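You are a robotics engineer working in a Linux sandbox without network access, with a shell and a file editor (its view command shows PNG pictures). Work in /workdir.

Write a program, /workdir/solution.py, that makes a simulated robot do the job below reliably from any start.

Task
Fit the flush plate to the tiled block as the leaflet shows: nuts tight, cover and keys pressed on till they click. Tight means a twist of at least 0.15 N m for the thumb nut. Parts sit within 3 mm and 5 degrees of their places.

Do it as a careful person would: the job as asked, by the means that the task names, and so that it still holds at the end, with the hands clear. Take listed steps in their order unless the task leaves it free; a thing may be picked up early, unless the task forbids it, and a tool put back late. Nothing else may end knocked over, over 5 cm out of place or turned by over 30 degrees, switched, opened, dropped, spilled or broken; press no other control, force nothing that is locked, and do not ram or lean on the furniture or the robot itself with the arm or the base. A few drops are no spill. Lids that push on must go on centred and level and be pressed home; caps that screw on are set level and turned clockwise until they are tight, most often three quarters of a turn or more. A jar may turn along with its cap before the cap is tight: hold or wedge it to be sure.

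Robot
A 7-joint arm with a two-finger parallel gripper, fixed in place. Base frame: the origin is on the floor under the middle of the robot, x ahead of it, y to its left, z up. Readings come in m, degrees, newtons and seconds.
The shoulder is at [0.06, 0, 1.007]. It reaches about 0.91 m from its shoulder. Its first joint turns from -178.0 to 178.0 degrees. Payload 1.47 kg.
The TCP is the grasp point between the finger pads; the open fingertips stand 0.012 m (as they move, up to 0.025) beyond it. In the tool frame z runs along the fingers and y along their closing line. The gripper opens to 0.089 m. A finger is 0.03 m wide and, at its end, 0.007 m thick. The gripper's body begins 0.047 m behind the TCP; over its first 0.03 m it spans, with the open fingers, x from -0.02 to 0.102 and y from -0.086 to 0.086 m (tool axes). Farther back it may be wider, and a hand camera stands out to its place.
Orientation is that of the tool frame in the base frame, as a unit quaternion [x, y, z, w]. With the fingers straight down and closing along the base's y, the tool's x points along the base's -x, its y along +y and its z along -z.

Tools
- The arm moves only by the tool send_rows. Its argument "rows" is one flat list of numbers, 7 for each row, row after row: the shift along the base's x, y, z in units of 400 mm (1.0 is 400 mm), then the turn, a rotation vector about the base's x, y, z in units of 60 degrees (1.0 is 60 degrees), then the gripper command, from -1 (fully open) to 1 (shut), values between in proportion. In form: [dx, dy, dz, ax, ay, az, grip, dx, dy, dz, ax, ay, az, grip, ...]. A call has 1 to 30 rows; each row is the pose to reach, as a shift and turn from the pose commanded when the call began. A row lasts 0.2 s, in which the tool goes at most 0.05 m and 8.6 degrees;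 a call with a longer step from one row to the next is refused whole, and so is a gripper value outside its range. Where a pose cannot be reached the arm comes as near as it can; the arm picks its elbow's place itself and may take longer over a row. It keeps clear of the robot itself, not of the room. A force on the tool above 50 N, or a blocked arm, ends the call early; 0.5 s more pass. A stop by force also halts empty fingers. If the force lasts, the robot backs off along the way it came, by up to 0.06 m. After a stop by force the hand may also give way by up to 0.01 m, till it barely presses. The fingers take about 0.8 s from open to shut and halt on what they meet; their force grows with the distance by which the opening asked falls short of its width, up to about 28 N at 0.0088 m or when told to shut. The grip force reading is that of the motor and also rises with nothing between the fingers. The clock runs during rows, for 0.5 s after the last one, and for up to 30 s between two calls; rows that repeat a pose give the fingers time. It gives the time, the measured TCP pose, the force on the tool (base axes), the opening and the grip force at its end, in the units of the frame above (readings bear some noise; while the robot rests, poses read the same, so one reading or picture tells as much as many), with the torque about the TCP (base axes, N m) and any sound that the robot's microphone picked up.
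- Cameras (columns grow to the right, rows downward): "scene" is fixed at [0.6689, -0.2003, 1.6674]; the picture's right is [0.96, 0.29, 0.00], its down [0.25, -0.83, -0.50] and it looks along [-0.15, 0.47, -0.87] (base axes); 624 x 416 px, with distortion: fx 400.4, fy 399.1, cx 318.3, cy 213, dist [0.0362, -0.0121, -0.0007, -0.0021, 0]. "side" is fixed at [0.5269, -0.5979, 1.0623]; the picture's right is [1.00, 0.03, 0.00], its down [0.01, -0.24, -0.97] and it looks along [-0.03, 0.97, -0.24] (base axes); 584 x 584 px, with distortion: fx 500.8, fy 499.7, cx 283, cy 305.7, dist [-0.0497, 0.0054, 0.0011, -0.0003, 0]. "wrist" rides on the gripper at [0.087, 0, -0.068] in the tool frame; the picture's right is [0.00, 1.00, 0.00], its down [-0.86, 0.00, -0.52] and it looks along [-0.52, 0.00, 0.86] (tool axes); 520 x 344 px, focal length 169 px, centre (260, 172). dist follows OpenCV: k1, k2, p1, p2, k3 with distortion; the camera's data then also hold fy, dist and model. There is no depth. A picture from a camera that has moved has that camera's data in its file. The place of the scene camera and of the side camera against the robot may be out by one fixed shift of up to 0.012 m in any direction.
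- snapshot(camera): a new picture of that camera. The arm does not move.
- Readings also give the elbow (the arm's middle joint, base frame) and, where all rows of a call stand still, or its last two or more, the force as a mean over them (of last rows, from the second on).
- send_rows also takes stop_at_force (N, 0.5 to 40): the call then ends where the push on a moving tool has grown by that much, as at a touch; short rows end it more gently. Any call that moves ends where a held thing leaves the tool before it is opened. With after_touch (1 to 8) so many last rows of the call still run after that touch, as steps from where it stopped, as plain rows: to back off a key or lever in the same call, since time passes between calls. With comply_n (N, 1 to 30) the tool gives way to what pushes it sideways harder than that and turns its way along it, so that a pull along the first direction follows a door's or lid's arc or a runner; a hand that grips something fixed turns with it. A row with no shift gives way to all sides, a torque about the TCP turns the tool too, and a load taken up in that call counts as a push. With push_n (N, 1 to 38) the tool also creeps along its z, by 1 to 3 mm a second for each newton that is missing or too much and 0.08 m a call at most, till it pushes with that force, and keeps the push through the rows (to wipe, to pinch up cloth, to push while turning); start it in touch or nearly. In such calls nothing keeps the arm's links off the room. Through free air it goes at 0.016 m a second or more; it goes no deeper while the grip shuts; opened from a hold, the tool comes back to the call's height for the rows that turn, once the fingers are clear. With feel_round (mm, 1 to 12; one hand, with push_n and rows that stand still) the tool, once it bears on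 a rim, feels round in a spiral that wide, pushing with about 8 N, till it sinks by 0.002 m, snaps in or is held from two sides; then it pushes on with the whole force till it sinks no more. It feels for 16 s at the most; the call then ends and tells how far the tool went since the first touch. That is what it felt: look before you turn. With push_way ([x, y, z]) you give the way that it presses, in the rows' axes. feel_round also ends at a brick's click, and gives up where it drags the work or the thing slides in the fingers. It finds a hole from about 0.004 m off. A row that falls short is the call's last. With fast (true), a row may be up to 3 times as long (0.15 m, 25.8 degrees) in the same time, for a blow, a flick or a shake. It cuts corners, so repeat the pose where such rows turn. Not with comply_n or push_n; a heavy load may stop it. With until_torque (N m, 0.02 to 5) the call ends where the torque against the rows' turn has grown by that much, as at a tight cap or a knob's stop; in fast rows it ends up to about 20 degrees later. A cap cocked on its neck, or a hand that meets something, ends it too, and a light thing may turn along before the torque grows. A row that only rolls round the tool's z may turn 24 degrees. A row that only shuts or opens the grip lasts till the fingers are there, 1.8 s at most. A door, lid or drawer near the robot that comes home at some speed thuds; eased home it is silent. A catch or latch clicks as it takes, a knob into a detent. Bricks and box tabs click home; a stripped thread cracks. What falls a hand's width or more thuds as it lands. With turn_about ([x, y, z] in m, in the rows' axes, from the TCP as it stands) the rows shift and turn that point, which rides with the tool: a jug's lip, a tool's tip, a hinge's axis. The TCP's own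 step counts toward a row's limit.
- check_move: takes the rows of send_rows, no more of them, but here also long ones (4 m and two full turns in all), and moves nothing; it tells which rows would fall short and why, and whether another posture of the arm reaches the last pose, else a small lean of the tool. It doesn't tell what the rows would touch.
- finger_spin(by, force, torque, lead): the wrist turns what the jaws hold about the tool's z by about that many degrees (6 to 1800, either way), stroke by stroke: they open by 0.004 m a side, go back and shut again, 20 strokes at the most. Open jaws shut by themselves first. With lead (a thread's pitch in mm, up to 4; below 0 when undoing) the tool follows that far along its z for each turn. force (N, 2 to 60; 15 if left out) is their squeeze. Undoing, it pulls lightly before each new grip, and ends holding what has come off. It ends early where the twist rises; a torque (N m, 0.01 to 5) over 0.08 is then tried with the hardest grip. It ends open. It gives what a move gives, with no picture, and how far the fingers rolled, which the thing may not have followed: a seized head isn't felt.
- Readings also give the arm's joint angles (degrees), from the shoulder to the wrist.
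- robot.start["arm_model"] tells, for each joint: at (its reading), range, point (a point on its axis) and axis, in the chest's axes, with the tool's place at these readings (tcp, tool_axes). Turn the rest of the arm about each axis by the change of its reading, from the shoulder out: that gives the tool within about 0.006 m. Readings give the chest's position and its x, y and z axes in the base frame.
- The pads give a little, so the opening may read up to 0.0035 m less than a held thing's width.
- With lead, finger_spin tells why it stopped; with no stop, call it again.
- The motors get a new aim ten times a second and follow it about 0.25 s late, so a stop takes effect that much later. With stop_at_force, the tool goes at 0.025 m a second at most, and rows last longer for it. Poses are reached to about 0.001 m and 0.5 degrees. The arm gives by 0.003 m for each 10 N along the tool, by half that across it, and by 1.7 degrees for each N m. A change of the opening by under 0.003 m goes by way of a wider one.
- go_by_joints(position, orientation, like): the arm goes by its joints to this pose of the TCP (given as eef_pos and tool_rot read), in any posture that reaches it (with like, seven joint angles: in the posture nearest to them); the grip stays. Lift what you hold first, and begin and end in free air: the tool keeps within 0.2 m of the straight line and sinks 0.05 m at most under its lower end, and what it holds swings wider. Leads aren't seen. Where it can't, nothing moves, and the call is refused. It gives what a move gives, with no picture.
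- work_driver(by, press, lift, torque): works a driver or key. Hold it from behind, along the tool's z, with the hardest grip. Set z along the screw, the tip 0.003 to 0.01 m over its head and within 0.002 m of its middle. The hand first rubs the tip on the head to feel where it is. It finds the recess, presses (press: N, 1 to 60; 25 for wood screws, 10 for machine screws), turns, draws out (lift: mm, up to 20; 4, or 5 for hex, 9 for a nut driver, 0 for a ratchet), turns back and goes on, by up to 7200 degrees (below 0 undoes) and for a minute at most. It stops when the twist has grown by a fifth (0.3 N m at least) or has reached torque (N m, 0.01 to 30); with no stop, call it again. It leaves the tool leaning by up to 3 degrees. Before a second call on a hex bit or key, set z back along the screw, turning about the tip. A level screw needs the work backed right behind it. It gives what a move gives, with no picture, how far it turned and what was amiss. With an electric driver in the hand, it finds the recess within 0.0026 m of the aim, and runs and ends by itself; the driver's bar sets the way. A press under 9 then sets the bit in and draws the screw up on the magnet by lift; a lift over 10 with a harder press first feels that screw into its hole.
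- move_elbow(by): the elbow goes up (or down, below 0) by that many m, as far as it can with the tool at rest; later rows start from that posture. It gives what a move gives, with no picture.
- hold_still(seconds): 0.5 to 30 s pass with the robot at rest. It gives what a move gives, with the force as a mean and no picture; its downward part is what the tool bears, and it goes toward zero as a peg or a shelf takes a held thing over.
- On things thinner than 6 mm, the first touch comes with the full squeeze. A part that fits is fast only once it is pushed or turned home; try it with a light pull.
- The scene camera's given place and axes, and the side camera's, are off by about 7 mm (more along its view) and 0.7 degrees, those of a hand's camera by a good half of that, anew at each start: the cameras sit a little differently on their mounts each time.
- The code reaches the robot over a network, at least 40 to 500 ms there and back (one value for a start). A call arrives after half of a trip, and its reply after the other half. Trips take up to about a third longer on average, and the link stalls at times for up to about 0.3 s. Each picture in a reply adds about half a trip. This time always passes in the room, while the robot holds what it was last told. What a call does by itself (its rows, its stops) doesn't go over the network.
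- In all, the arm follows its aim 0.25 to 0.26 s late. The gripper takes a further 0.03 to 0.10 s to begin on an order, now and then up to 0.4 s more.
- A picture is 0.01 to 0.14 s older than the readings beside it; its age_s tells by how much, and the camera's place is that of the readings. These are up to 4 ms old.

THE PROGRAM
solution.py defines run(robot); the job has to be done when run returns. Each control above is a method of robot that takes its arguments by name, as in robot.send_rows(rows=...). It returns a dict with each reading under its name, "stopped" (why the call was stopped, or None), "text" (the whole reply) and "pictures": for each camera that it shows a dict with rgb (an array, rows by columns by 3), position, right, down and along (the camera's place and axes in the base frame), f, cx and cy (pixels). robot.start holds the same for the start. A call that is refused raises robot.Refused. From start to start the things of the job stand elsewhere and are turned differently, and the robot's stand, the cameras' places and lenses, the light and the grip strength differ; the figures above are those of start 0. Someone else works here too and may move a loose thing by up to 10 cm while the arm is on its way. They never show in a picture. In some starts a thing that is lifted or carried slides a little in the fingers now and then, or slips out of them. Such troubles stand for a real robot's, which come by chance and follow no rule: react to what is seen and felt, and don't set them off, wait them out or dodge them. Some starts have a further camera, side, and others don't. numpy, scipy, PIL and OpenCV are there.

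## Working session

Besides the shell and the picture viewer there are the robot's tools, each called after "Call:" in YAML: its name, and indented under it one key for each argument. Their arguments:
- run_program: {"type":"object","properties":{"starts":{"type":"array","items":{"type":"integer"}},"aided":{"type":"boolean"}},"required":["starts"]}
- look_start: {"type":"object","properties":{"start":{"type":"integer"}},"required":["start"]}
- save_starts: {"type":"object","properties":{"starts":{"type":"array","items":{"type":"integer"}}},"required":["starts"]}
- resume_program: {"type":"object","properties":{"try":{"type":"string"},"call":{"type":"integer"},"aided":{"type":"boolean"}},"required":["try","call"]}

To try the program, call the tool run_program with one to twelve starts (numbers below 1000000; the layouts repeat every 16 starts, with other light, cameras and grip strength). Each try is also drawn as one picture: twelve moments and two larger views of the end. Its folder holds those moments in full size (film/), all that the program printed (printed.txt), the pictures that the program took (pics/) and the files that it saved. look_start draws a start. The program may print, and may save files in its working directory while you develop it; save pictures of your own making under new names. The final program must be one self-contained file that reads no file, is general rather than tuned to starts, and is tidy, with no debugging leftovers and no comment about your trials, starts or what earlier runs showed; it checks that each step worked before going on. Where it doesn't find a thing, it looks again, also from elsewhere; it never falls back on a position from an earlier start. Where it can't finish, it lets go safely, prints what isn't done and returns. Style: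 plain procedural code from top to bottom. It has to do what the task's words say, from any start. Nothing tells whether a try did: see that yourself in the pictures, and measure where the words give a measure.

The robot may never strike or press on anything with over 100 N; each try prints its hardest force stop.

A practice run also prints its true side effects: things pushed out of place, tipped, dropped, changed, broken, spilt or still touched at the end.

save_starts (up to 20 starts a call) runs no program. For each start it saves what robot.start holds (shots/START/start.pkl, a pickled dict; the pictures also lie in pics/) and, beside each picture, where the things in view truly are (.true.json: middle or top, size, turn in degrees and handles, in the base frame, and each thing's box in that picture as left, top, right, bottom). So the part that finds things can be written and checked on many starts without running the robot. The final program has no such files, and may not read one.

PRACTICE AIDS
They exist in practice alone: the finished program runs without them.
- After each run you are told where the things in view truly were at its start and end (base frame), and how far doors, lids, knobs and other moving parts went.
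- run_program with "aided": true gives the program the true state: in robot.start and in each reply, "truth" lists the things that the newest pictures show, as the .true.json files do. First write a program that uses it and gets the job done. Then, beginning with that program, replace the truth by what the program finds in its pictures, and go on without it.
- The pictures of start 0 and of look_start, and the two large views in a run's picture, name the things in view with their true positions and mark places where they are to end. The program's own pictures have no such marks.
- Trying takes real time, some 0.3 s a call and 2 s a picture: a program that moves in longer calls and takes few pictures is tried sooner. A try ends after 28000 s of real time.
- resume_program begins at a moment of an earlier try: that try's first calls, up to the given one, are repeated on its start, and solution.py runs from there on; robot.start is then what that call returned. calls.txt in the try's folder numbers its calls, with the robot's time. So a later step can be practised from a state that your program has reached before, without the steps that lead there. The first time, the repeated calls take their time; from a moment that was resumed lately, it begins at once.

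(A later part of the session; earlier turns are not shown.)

```bash
cd /workdir; sed -n 1,620p solution.py
```

```text
"""Fits the flush plate to the tiled block, step by step as the leaflet shows.

Lengths are in mm, angles in degrees, and poses are 4 x 4 matrices. The block's frame has its
origin in the middle of the tiles, x to the right and y to the back. A part's frame has its
origin in the middle of its top face; a rod's lies in its head, with y toward the tip.
"""
import functools
import itertools
import re

import cv2
import numpy as np
from scipy.ndimage import maximum_filter1d
from scipy.optimize import linprog
from scipy.spatial.transform import Rotation

state = {}


class Trouble(Exception):
    """A step did not go as planned."""


# ---------------------------------------------------------------- geometry

def pose(x=0.0, y=0.0, z=0.0, yaw=0.0, pitch=0.0, roll=0.0):
    T = np.eye(4)
    T[:3, :3] = Rotation.from_euler("ZYX", [yaw, pitch, roll], degrees=True).as_matrix()
    T[:3, 3] = x, y, z
    return T


def nudge(step):
    """The pose of a small step: three shifts and a rotation vector."""
    T = np.eye(4)
    T[:3, :3] = Rotation.from_rotvec(step[3:6], degrees=True).as_matrix()
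    T[:3, 3] = step[:3]
    return T


def inv(T):
    return np.linalg.inv(T)


def apply(T, points):
    return np.asarray(points, float) @ T[:3, :3].T + T[:3, 3]


def shifted(T, x=0.0, y=0.0, z=0.0):
    """The pose T moved along the base's axes."""
    T = T.copy()
    T[:3, 3] += x, y, z
    return T


def unit(v):
    return v / np.maximum(np.linalg.norm(v, axis=-1, keepdims=True), 1e-9)


def wrap(angle):
    return (angle + 180.0) % 360.0 - 180.0


def heading(v):
    return np.degrees(np.arctan2(v[1], v[0]))


def lean(T):
    """How far the z axis of T is from upright."""
    return np.degrees(np.arccos(np.clip(T[2, 2], -1, 1)))


def gap(A, B):
    """Distance and angle between two poses."""
    turn = Rotation.from_matrix(A[:3, :3].T @ B[:3, :3]).magnitude()
    return np.linalg.norm(A[:3, 3] - B[:3, 3]), np.degrees(turn)


def hand(position, yaw, pitch=0.0, roll=0.0):
    """A tool pose with the fingers down and the camera toward yaw; pitch lifts the camera."""
    return pose(*position, yaw, -pitch, 180.0 + roll)


def hand_angles(T):
    return np.array([heading(T[:, 0]), np.degrees(np.arcsin(np.clip(T[2, 0], -1, 1))), heading((-T[2, 2], -T[2, 1]))])


# ---------------------------------------------------------------- shapes of the things
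# An outline is a list of samples: point, direction, and +1 or -1 where the side to the left of
# the direction (seen from above) is the brighter or the darker one, 0 where either may be.

def line(a, b, sign, spacing=3.0):
    a, b = np.array(a, float), np.array(b, float)
    length = np.linalg.norm(b - a)
    t = np.linspace(1.8, length - 1.8, max(2, int(length / spacing)))[:, None]
    way = np.tile((b - a) / length, (len(t), 1))
    return np.c_[a + t * way, way, np.full(len(t), sign)]


def polygon(corners, z, sign, spacing):
    return np.vstack([line((*corners[i - 1], z), (*corners[i], z), sign, spacing) for i in range(len(corners))])


def rectangle(x0, x1, y0, y1, z, sign, spacing=3.0):
    return polygon([(x0, y0), (x1, y0), (x1, y1), (x0, y1)], z, sign, spacing)


def ring(x, y, z, radius, sign, count=16):
    a = np.arange(count) * 2 * np.pi / count
    return np.c_[x + radius * np.cos(a), y + radius * np.sin(a), np.full(count, z),
                 -np.sin(a), np.cos(a), np.zeros(count), np.full(count, sign)]


def key_outline(half_width, dot):
    return np.vstack([rectangle(-half_width, half_width, -31.5, 31.5, 0, 0), ring(0, 0, 0, dot, -1, 32)])


def cylinder(axis, *sections):
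    """Points round a body of revolution; each section is a place on the axis and a radius."""
    circles = [ring(0, 0, place, radius, 0, 24)[:, :3] for place, radius in sections]
    return np.roll(np.vstack(circles), axis + 1, axis=1)


ROD = [cylinder(1, (-7, 5.8), (-5.8, 7), (7, 7)), cylinder(1, (7, 3), (31, 3), (35, 1.8))]
NUT = [cylinder(2, (-11, 12), (0, 12))]
OUTLINES = {
    "block": np.vstack([rectangle(-67.5, 67.5, -51.5, 51.5, 0, -1, 5), rectangle(-130, 130, -97, 97, 0, 0, 10)]
                       + [ring(x, -85, 0, 5.9, 0) for x in (-26, 26)]
                       + [rectangle(x - 7, x + 7, -17, -11, -26, 1, 2) for x in (-26, 26)]),
    "rocker": np.vstack([rectangle(-8, 8, -29.5, 29.5, 0, 1, 2.5), ring(0, -10.5, 0, 5, -1, 24)]),
    "guide plate": np.vstack([rectangle(-67, 67, -51, 51, 0, 1, 5)] + [ring(x, 0, 0, 3.5, -1) for x in (-26, 26)]),
    "frame": np.vstack([rectangle(-105.6, 105.6, -68, 68, 0, 0, 7), line((58, 36, 0), (58, -36, 0), 0, 5),
                        line((-58, -36, 0), (-58, 36, 0), 0, 5)] + [ring(x, 0, 0, 3.5, -1) for x in (-82, 82)]),
    "nut": np.vstack([ring(0, 0, 0, 12, 0, 32), ring(0, 0, 0, 3.2, -1)]),
    "cover": np.vstack([rectangle(-110.2, 110.2, -72.5, 72.5, 0, 1, 8), rectangle(-55.3, -2.7, -32.6, 32.6, 0, -1, 5),
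                        rectangle(8.9, 47.5, -32.6, 32.6, 0, -1, 5)]),
    "large key": key_outline(24.9, 10.1),
    "small key": key_outline(17.9, 7.25),
    "board": rectangle(-131, 131, -138.5, 138.5, 0, -1, 8),
    "holder": np.vstack([rectangle(-33, 33, -11, 11, 0, 0)] + [ring(x, 0, 0, 4, -1) for x in (-20, 20)]),
}

# How high a thing's origin is over what it lies on, and after which turn it looks the same.
HEIGHTS = {"board": 9, "holder": 30, "cover": 23.8, "frame": 4, "guide plate": 4.8, "rocker": 16, "nut": 11,
           "red rod": 7, "blue rod": 7, "large key": 16, "small key": 16}
SYMMETRY = {"rocker": 360, "guide plate": 180, "frame": 180, "nut": 1, "red rod": 360, "blue rod": 360, "cover": 360,
            "large key": 180, "small key": 180, "board": 180, "holder": 180}
# The room that a thing takes up, as boxes: from and to in x, in y and in z.
BOXES = {
    "block": [(-130, -62, -97, 97, -46, 0), (62, 130, -97, 97, -46, 0), (-62, 62, -97, -46, -46, 0),
              (-62, 62, 46, 97, -46, 0), (-62, 62, -46, 46, -46, -26), (-41, 41, 20, 40, -46, -10),
              (-85, -79, -3, 3, 0, 13), (79, 85, -3, 3, 0, 13)],
    "board": [(-135, 135, -142.5, 142.5, -9, -3.2), (-135, -131, -142.5, 142.5, -9, 0), (131, 135, -142.5, 142.5, -9, 0),
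              (-135, 135, -142.5, -138.5, -9, 0), (-135, 135, 138.5, 142.5, -9, 0)],
    "holder": [(-33, 33, -11, 11, -30, 0)],
    "rocker": [(-8, 8, -29.5, 29.5, -16, 0), (-15, 15, 16.5, 22.5, -11, -5)],
    "guide plate": [(-67, 67, -51, 51, -4.8, 0), (-5, 5, -20, 20, 0, 11)],
    "frame": [(-105.6, -58, -68, 68, -4, 0), (58, 105.6, -68, 68, -4, 0), (-58, 58, -68, -42, -4, 0), (-58, 58, 42, 68, -4, 0),
              (-50, 50, -55, -43, 0, 11), (-50, 50, 43, 55, 0, 11)],
    "nut": [(-11, 11, -11, 11, -11, 0)],
    "red rod": [(-7, 7, -7, 7, -7, 7), (-3, 3, 7, 35, -3, 3)],
    "cover": [(-110, -55, -72.5, 72.5, -23.8, 0), (47, 110, -72.5, 72.5, -23.8, 0), (-2.8, 9, -33, 33, -23.8, 0),
              (-55, 47, -72.5, -32.5, -23.8, 0), (-55, 47, 32.5, 72.5, -23.8, 0)],
    "large key": [(-25.5, 25.5, -32, 32, -16, 0)],
    "small key": [(-18.5, 18.5, -32, 32, -16, 0)],
}
BOXES["blue rod"] = BOXES["red rod"]
# Weights of red, green and blue that bring out a coloured thing.
TINTS = {"red rod": (600, -810, 0), "blue rod": (-477, -477, 900), "board": (-1000, 1000, 0), "wood": (250, 0, -250)}
HOLES = {"holder": 20, "guide plate": 26}  # how far from their middles the holes for the rods are
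CLICKING = ("cover", "large key", "small key")
LARGE = ("holder", "cover", "frame", "guide plate")
# The other ways in which a small part can come to lie after a fall, each as a pitch and a roll.
LIES = {"rocker": [(90, 0)], "nut": [(90, 0)], "large key": [(180, 0), (90, 0), (0, 90)], "small key": [(180, 0), (90, 0), (0, 90)]}
NUT_FLIP = pose(z=-11, roll=180)

# The leaflet's steps, each with the part's place from left to right on the block.
STEPS = [("rocker", -26), ("rocker", 26), ("guide plate", 0), ("frame", 0), ("nut", -82), ("nut", 82),
         ("red rod", -26), ("blue rod", 26), ("cover", 0), ("large key", -29), ("small key", 28.2)]
# What each part is lined up with, and its y and z when fitted.
SEATS = {"rocker": ("block", 10.5, -10), "guide plate": ("block", 0, -0.2), "frame": ("block", 0, 4), "nut": ("block", 0, 15),
         "red rod": ("guide plate", 0, 7), "blue rod": ("guide plate", 0, 7), "cover": ("frame", 0, 23.8),
         "large key": ("cover", 0, 30), "small key": ("cover", 0, 30)}
# How high over its goal a part may first touch, and from how high it is surely on its way in.
ENTRIES = {"rocker": (16, 5), "guide plate": (5, 1.2), "frame": (13, 2.5), "nut": (3, 1.2), "cover": (15, 2),
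           "large key": (10, 2.5), "small key": (10, 2.5)}
# Places in the block's frame to look down on: a first round, and a second if something is missing.
SURVEYS = ([(-300, -110), (-60, -150), (160, -90), (420, -110)],
           [(480, 20), (300, -190), (150, 40), (0, -20), (-150, 20), (-200, -190), (-420, -60)])
NUT_TORQUE = 0.25
TABLE_HEIGHT = 740.0
BLOCK_HEIGHT = 46.0
BOARD_HEIGHT = 5.8


def box_points(box, spacing):
    counts = [int(np.ceil((high - low) / spacing)) + 1 for low, high in zip(box[::2], box[1::2])]
    grid = np.stack(np.meshgrid(*[np.linspace(*ends) for ends in zip(box[::2], box[1::2], counts)]), -1).reshape(-1, 3)
    return grid[((grid == box[::2]) | (grid == box[1::2])).any(1)]


@functools.cache
def surface(kind):
    """Points all over a part."""
    if kind == "nut":
        return cylinder(2, *[(z, 12) for z in range(-11, 1)])
    if kind.endswith("rod"):
        return cylinder(1, (-7, 5.8), *[(y, 7) for y in np.linspace(-5.8, 7, 8)], *[(y, 3) for y in range(9, 32, 2)], (33, 2.4), (35.3, 1.6))
    return np.vstack([box_points(box, 2.5 if kind in LIES else 20) for box in BOXES[kind]])


def overturned(kind, T):
    return kind in LIES and lean(T) > 45


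def upper_face(kind, T):
    """For a part at T: the frame, within the part's, of the face that is on top; its outline; its height."""
    if not overturned(kind, T):
        return np.eye(4), OUTLINES[kind], HEIGHTS[kind]
    side = max([pose(pitch=90), pose(pitch=-90), pose(pitch=180), pose(roll=90), pose(roll=-90)], key=lambda side: (T @ side)[2, 2])
    corners = apply(inv(side), box_points(BOXES[kind][0], 999))
    low, high = corners.min(0), corners.max(0)
    x, y, height = high - low
    outline = rectangle(0.3 - x / 2, x / 2 - 0.3, 0.3 - y / 2, y / 2 - 0.3, 0, 1, 2.5)
    return side @ pose(*(low + high)[:2] / 2, high[2]), outline, height


# ---------------------------------------------------------------- pictures

MOUNT = np.array([[0, -0.8559, -0.5171, 86.6], [1, 0, 0, 0], [0, -0.5171, 0.8559, -67.8], [0, 0, 0, 1.0]])


def finger_length(opening):
    """How far the fingertips stand beyond the TCP."""
    return np.sqrt(55.0 ** 2 - (opening / 2 - 9.0) ** 2) - 30.0


def make_view(picture, opening=None):
    """A picture with its camera's data; for the wrist camera, give the fingers' opening."""
    camera = np.eye(4)
    camera[:3] = np.c_[picture["right"], picture["down"], picture["along"], 1000 * np.array(picture["position"])]
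    view = {"rgb": picture["rgb"].astype(np.float32), "camera": camera, "dist": picture.get("dist"),
            "focal": np.array([picture["f"], picture.get("fy", picture["f"])]),
            "centre": np.array([picture["cx"], picture["cy"]]) - 0.5,
            "free": np.ones(picture["rgb"].shape[:2], np.uint8)}
    if opening is not None:
        view["tool"] = camera @ inv(MOUNT)
        view["camera"] = view["tool"] @ state["mount"]
        mask_hand(view, opening)
    view["free"] = cv2.erode(view["free"], np.ones((5, 5), np.uint8), borderValue=0)
    return view


def mask_hand(view, opening):
    tip = finger_length(opening)
    pieces = [[(x, side * (opening / 2 + y), tip - s) for x in (-15.5, 15.5) for y, s in profile]
              for side in (-1, 1)
              for profile in (((0, 0), (8, 0), (0, 40), (13, 40)), ((0, 40), (20, 40), (36, 58), (36, 70), (0, 70)))]
    pieces.append([(x, y, z) for x in (-30, 28) for y in (-90, 90) for z in (-43, -60)])
    margin = 0 if state["calibrated"] else 18
    for piece in pieces:
        hull = cv2.convexHull(project(view, apply(view["tool"], piece)).round().astype(np.int32))
        cv2.fillConvexPoly(view["free"], hull, 0)
        cv2.polylines(view["free"], [hull], True, 0, margin + 1)


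def project(view, points):
    local = apply(inv(view["camera"]), points)
    ahead = local[..., 2:] > 5
    xy = np.clip(local[..., :2] / np.where(ahead, local[..., 2:], 1), -20, 20)
    if view["dist"] is not None:
        k1, k2, p1, p2, k3 = view["dist"]
        x, y = xy[..., 0], xy[..., 1]
        r2 = np.minimum(x * x + y * y, 1.5)
        gain = 1 + k1 * r2 + k2 * r2 ** 2 + k3 * r2 ** 3
        xy = np.stack([x * gain + 2 * p1 * x * y + p2 * (r2 + 2 * x * x),
                       y * gain + p1 * (r2 + 2 * y * y) + 2 * p2 * x * y], -1)
    return np.where(ahead, view["centre"] + view["focal"] * xy, -1000.0)


def sample(image, pixels, how=cv2.INTER_CUBIC):
    """The image's values at an array of pixel positions; zero outside it."""
    grid = pixels.reshape(len(pixels), -1, 2).astype(np.float32)
    return cv2.remap(image, grid, None, how).reshape(pixels.shape[:-1] + image.shape[2:])


def visible(view, pixels):
    return sample(view["free"], pixels, cv2.INTER_NEAREST) > 0


def flatten(view, plane, reach, step):
    """The picture as seen from straight above a plane, with its points and what is visible."""
    xs, ys = (np.arange(-r, r + step / 2, step) for r in reach)
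    points = np.stack(np.broadcast_arrays(xs[None], ys[:, None], 0.0), -1)
    pixels = project(view, apply(plane, points))
    return sample(view["rgb"], pixels), points, visible(view, pixels)


def correlate(image, kernel):
    return cv2.filter2D(np.ascontiguousarray(image, np.float32), -1, np.ascontiguousarray(kernel, np.float32),
                        borderType=cv2.BORDER_CONSTANT)


def best_poses(scores, plane, points, count, apart):
    """The highest scores that lie that far apart, with their poses; scores has a map for each angle."""
    best, found = np.max(list(scores.values()), 0), []
    for _ in range(count):
        at = np.unravel_index(best.argmax(), best.shape)
        found.append((best[at], plane @ pose(*points[at], max(scores, key=lambda angle: scores[angle][at]))))
        best[np.linalg.norm(points - points[at], axis=2) < apart] = -1
    return found


def search_outline(view, outline, plane, reach, step, angles, count):
    """The poses in a plane where an outline best follows the picture's edges, with their scores."""
    flat, points, seen = flatten(view, plane, reach, step)
    flat = cv2.GaussianBlur(np.log(np.maximum(flat, 0) + 20), (0, 0), 1.0)
    slope = cv2.Sobel(flat, cv2.CV_32F, 1, 0) + 1j * cv2.Sobel(flat, cv2.CV_32F, 0, 1)
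    field = (slope ** 2).mean(2)
    field = field / (abs(field) + 0.04) * cv2.erode(seen.astype(np.uint8), np.ones((5, 5), np.uint8))
    half = int(np.linalg.norm(outline[:, :2], axis=1).max() / step) + 2
    scores = {}
    for angle in angles:
        turn = np.exp(1j * np.radians(angle))
        at = (outline[:, 0] + 1j * outline[:, 1]) * turn / step
        kernel = np.zeros((2 * half + 1, 2 * half + 1), np.complex64)
        np.add.at(kernel, (half + at.imag.round().astype(int), half + at.real.round().astype(int)),
                  -((outline[:, 3] + 1j * outline[:, 4]) * turn) ** 2 / len(outline))
        scores[angle] = correlate(field.real, kernel.real) + correlate(field.imag, kernel.imag)
    return best_poses(scores, plane, points, count, 12 + step)


def find_edges(view, T, outline, radius):
    """For each sample, the picture's edge within radius pixels: found?, where, and its normal."""
    pixels = project(view, apply(T, outline[:, :3]))
    along = unit(project(view, apply(T, outline[:, :3] + 0.1 * outline[:, 3:6])) - pixels)
    normal = np.c_[-along[:, 1], along[:, 0]]
    offsets = np.arange(-radius - 1.5, radius + 1.6, 0.25)
    grid = (pixels[:, None, None] + offsets[:, None, None] * normal[:, None, None]
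            + np.array([-0.8, 0, 0.8])[:, None] * along[:, None, None])
    profile = cv2.GaussianBlur(sample(view["rgb"], grid).mean(2), (11, 1), 2.0)
    slope = 4 * np.gradient(profile, axis=1)
    strength = np.where(outline[:, 6:] == 0, np.linalg.norm(slope, axis=2) / 1.7, -outline[:, 6:] * slope.mean(2))
    peaks = np.zeros(strength.shape, bool)
    peaks[:, 5:-5] = (strength[:, 5:-5] >= strength[:, 4:-6]) & (strength[:, 5:-5] >= strength[:, 6:-4])
    best = (peaks * strength / (1 + 0.5 * (offsets / radius) ** 2)).argmax(1).clip(1, len(offsets) - 2)
    rows = np.arange(len(outline))
    before, at, after = (strength[rows, best + k] for k in (-1, 0, 1))
    shift = offsets[best] + 0.125 * (before - after) / np.minimum(before - 2 * at + after, -1e-6)
    seen = visible(view, pixels)
    return seen, seen & peaks[rows, best] & (at > 2.5), pixels + shift[:, None] * normal, normal


def fit_outline(views, outline, start, slack, radii=(4, 2.5, 1.5, 1.5), axes=None, mount=0):
    """Fits a pose to the edges in the views; gives it and the share of the outline that matches.

    slack tells how far the pose may be from start along and about the given axes. With mount,
    the wrist camera's seat on the hand is fitted too. outline may depend on the view and pose.
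    """
    axes = start if axes is None else axes
    spread = np.r_[slack, 0.3, [5 * mount] * 3, [0.5 * mount] * 3]
    free = np.flatnonzero(spread)
    x = np.zeros(13)
    seat = state["mount"]

    def place(x):
        if mount:
            for view in views:
                view["camera"] = view["tool"] @ seat @ nudge(x[7:])
        return axes @ nudge(x) @ inv(axes) @ start

    def misfit(x):
        T = place(x)
        return np.concatenate([((project(view, apply(T, edge[:, :3])) - pixels) * normal).sum(1) + x[6] * edge[:, 6]
                               for view, edge, pixels, normal in matches])

    for radius in radii:
        T, matches, shown, total = place(x), [], 0, 0
        for view in views:
            edge = outline(view, T) if callable(outline) else outline
            if len(edge):
                seen, ok, pixels, normal = find_edges(view, T, edge, radius)
                matches.append((view, edge[ok], pixels[ok], normal[ok]))
                shown, total = shown + seen.sum(), total + len(edge)
        if sum(len(match[1]) for match in matches) < 8:
            return start, 0.0
        error = misfit(x)
        slope = np.stack([(misfit(x + 0.01 * np.eye(13)[i]) - error) / 0.01 for i in free], 1)
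        step = np.zeros(len(free))
        for scale in np.geomspace(radius, max(0.3, radius / 5), 6):
            weight = 1 / (1 + ((error + slope @ step) / scale) ** 2) / (2 * scale) ** 2
            step = -np.linalg.solve(slope.T * weight @ slope + np.diag(spread[free] ** -2.0),
                                    slope.T * weight @ error + x[free] / spread[free] ** 2)
        x[free] += step
    if mount:
        state["mount"] = seat @ nudge(x[7:])
    return place(x), (abs(misfit(x)) < 0.7).sum() / max(shown, 0.35 * total)


def silhouette(view, T, solids, sign):
    """The outline of convex solids as this view shows them."""
    hulls, samples = [], []
    for points in solids:
        pixels = project(view, apply(T, points)).astype(np.float32)
        order = cv2.convexHull(pixels, clockwise=True, returnPoints=False).ravel()
        hulls.append(pixels[order])
        for a, b in zip(points[order], np.roll(points[order], -1, 0)):
            count = max(1, int(np.linalg.norm(b - a) / 2))
            samples += [(*(a + (b - a) * (k + 0.5) / count), *unit(b - a), sign, len(hulls)) for k in range(count)]
    samples = np.array(samples)
    bare = [all(cv2.pointPolygonTest(hull, tuple(pixel), True) < -0.5 for i, hull in enumerate(hulls, 1) if i != own)
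            for pixel, own in zip(project(view, apply(T, samples[:, :3])).tolist(), samples[:, 7])]
    return samples[bare, :7]


def disc(size):
    return cv2.getStructuringElement(cv2.MORPH_ELLIPSE, (size, size))


def tinted(view, kind):
    """For a coloured thing, the view with only that colour left bright; for the dark nut, with felt and wood lightened."""
    if kind == "nut":
        return dict(view, rgb=view["rgb"] + 0.5 * np.maximum(tinted(view, "board")["rgb"], tinted(view, "wood")["rgb"]))
    if kind not in TINTS:
        return view
    if kind not in view:
        rgb = view["rgb"] * (state["grey"].mean() / state["grey"]).astype(np.float32)
        tint = np.clip(rgb @ np.float32(TINTS[kind]) / (rgb.sum(2) + 20), 0, 70)
        for x in (-26, 26) if kind.endswith("rod") else ():
            cv2.fillConvexPoly(tint, project(view, apply(state["block"], ring(x, -85, 0, 8.5, 0)[:, :3])).round().astype(np.int32), 0)
        view[kind] = np.dstack([cv2.morphologyEx(tint, cv2.MORPH_CLOSE, disc(5))] * 3)
    return dict(view, rgb=view[kind])


def in_sight(eye, points, kind):
    """Which points of a thing of this kind are not hidden from the eye by a larger thing."""
    larger = [(state["block"], "block")] + [(T, other) for other in LARGE if other != kind for T in poses_of(other)]
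    clear = np.ones(len(points), bool)
    for T, other in larger:
        start, end = apply(inv(T), points), apply(inv(T), eye)
        for x0, x1, y0, y1, _, top in BOXES[other]:
            x, y, _ = (start + (end - start) * (top - start[:, 2:]) / (end[2] - start[:, 2:])).T
            clear &= ~((start[:, 2] < top - 2) & (x0 < x) & (x < x1) & (y0 < y) & (y < y1))
    return clear


def overlap(view, kind, T):
    """How well a rod at T and the patch of its colour in the view cover each other."""
    colour = (tinted(view, kind)["rgb"][..., 0] > 20).astype(np.uint8) & view["free"]
    points = apply(T, surface(kind))
    pixels = project(view, points)
    seen = visible(view, pixels) & in_sight(view["camera"][:3, 3], points, kind)
    shape = np.zeros_like(colour)
    for solid in ROD:
        cv2.fillConvexPoly(shape, cv2.convexHull((16 * project(view, apply(T, solid))).astype(np.int32)), 1, shift=4)
    on, near = ((cv2.dilate(shape, np.ones((size, size), np.uint8)) & colour).sum() for size in (3, 25))
    covered = sample(cv2.dilate(colour, disc(3)), pixels, cv2.INTER_NEAREST)[seen].sum()
    return covered / max(seen.sum(), 0.2 * len(seen)) * on / max(near, 1)


def fit_thing(views, kind, start, slack, radii=(4, 2.5, 1.5, 1.5), axes=None):
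    """Fits a thing's pose to the views; gives it and how well it matches, from 0 to 1."""
    def outline(view, T):
        if kind == "nut":
            facing = unit(apply(inv(T), view["camera"][:3, 3]))[2]
            edge = np.vstack([silhouette(view, T, NUT, -1)] + [ring(0, 0, -11 * (facing < 0), 3.2, 0)] * int(abs(facing) > 0.4))
        elif kind.endswith("rod"):
            edge = silhouette(view, T, ROD, 1)
        elif overturned(kind, start):
            face, edge, _ = upper_face(kind, start)
            edge = np.c_[apply(face, edge[:, :3]), edge[:, 3:6] @ face[:3, :3].T, edge[:, 6]]
        else:
            edge = OUTLINES[kind]
        return edge[in_sight(view["camera"][:3, 3], apply(T, edge[:, :3]), kind)]

    T, quality = fit_outline([view if kind == "board" else tinted(view, kind) for view in views], outline, start, slack, radii, axes)
    if not kind.endswith("rod"):
        return T, quality
    T = pose(*T[:3, 3], heading(T[:, 1]) - 90, 0, np.degrees(np.arcsin(np.clip(T[2, 1], -1, 1))))
    return T, min(overlap(view, kind, T) for view in views)


def colour_at(view, T, points):
    """The median colour at those of the points that are in sight."""
    pixels = project(view, apply(T, points))
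    if len(points) == 0 or not visible(view, pixels).any():
        return np.full(3, np.nan)
    return np.median(sample(view["rgb"], pixels)[visible(view, pixels)], 0) + 1


# ---------------------------------------------------------------- moving the arm

SHOULDER = np.array([60.0, 0.0, 1007.0])
WRIST = (76.0, 247.0)  # how far the wrist is beside the tool's axis and behind the TCP
LONGEST_STRETCH = 642.0
FULL_OPENING = 89.0


def listen(reply):
    """Keeps track of the snaps and pops of the parts that click on."""
    state["sounds"] += re.findall("snap|click|pop|crack", str(reply.get("heard")))


def note(reply, asked=None):
    """Keeps the readings of a reply, and an estimate of the pose that the arm is told to hold."""
    tool = np.eye(4)
    tool[:3, :3] = Rotation.from_quat(reply["tool_rot"]).as_matrix()
    tool[:3, 3] = 1000 * np.array(reply["eef_pos"]) + np.mean(state["offsets"], 0)
    force = np.array(reply.get("mean force", reply["force"]), float)
    aim = tool.copy()
    if np.linalg.norm(force) > 3:
        aim[:3, 3] -= 0.15 * (force + tool[:3, 2] * (force @ tool[:3, 2]))
    if asked is not None and gap(asked, aim)[0] < 2 and gap(asked, aim)[1] < 0.6:
        aim = shifted(asked, *(0.4 * (aim[:3, 3] - asked[:3, 3])))
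    listen(reply)
    state.update(reply=reply, tool=tool, aim=aim, force=force, opening=1000 * reply["width"])
    return reply


def rows_for(path):
    grip = float(np.clip(1 - 2 * state["grip"] / FULL_OPENING, -1, 1))
    aim = state["aim"]
    return [float(value) for T in path
            for value in (*(T[:3, 3] - aim[:3, 3]) / 400,
                          *Rotation.from_matrix(T[:3, :3] @ aim[:3, :3].T).as_rotvec(degrees=True) / 60, grip)]


def send(path, **options):
    return note(state["robot"].send_rows(rows=rows_for(path), **options), path[-1])


def azimuth(position):
    return heading(np.asarray(position)[:2] - SHOULDER[:2])


def path_through(waypoints, stride=45.0, turn=8.0, start=None):
    """Small steps through the waypoints. The camera never swings past the side facing the robot."""
    path, here = [], state["aim"] if start is None else start
    for there in waypoints:
        a, b = hand_angles(here), hand_angles(there)
        outward = azimuth(here[:3, 3]), azimuth(there[:3, 3])
        direct = wrap(b[0] - a[0])
        around = wrap(b[0] - outward[1]) - wrap(a[0] - outward[0]) + wrap(outward[1] - outward[0])
        change = np.array([direct if abs(direct) < 20 else around, b[1] - a[1], b[2] - a[2]])
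        angle = np.hypot(abs(change[0]) + abs(change[2]), change[1])
        count = max(1, int(np.ceil(max(gap(here, there)[0] / stride, angle / turn))))
        for t in np.arange(1, count + 1) / count:
            path.append(hand(here[:3, 3] + t * (there[:3, 3] - here[:3, 3]), *(a + t * change)))
        here = there
    return path


def go(*waypoints, within=12.0, stride=45.0):
    """Moves through free air to the last waypoint, and corrects till the tool is that close to it."""
    path = path_through(waypoints, stride)
    for first in range(0, len(path), 30):
        rows = path[first:first + 30]
        reply = send(rows)
        distance, angle = gap(state["tool"], rows[-1])
        if reply["stopped"] or distance > 15 or angle > 4:
            raise Trouble("the arm did not get where it was sent (%s)" % (reply["stopped"] or "out of reach"))
    for _ in range(4):
        if np.linalg.norm(state["force"]) > 10:
            raise Trouble("the hand has met something")
        if gap(state["tool"], path[-1])[0] > within:
            send([shifted(path[-1], *(state["aim"][:3, 3] - state["tool"][:3, 3]))])


def feel_to(T, force, **options):
    """Moves in short steps toward T; tells whether a touch of that force ended the move."""
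    return bool(send(path_through([T], 4.0)[:30], stop_at_force=force, **options)["stopped"])


def set_opening(opening):
    state["grip"] = opening
    send([state["aim"]])


def snapshot():
    """A wrist picture. Its camera data also tell the steady offset of the readings from it."""
    reply = state["robot"].snapshot(camera="wrist")
    listen(reply)
    view = make_view(reply["pictures"]["wrist"], state["opening"])
    state["offsets"].append(view["tool"][:3, 3] - 1000 * np.array(state["reply"]["eef_pos"]))
    return view


def camera_on(target, distance, yaw, pitch):
    """The tool pose at which the wrist camera looks at target from that distance."""
    T = hand((0, 0, 0), yaw, pitch)
    return shifted(T, *(np.asarray(target)[:3] - apply(T @ MOUNT, (0, 0, distance))))


def arm_at(joints):
    """The tool's pose at these joint angles, with a point on each joint's axis and the axis."""
    model = state["arm"]
    T, points, axes = state["chest"], [], []
    for angle, at, point, axis in zip(joints, model["at"], 1000 * np.array(model["point"]), np.array(model["axis"])):
        points.append(apply(T, point))
        axes.append(T[:3, :3] @ axis)
        turn = np.eye(4)
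        turn[:3, :3] = cv2.Rodrigues(np.radians(angle - at) * axis)[0]
        turn[:3, 3] = point - turn[:3, :3] @ point
        T = T @ turn
    tool = np.eye(4)
    tool[:3] = np.c_[np.array(model["tool_axes"]).T, 1000 * np.array(model["tcp"])]
    return T @ tool, np.array(points), np.array(axes)


def solve_joints(T, joints):
    """Joint angles near the given ones that reach T with the third joint kept, or None."""
    moving = [0, 1, 3, 4, 5, 6]
    for _ in range(20):
        tool, points, axes = arm_at(joints)
        error = np.r_[(T[:3, 3] - tool[:3, 3]) / 300, cv2.Rodrigues(T[:3, :3] @ tool[:3, :3].T)[0].ravel()]
        if np.linalg.norm(error) < 0.004:
            return joints
        slope = np.c_[np.cross(axes, tool[:3, 3] - points) / 300, axes][moving].T
        step = np.degrees(np.linalg.solve(slope.T @ slope + 1e-3 * np.eye(6), slope.T @ error))
        joints[moving] += step * min(1, 25 / abs(step).max())
```

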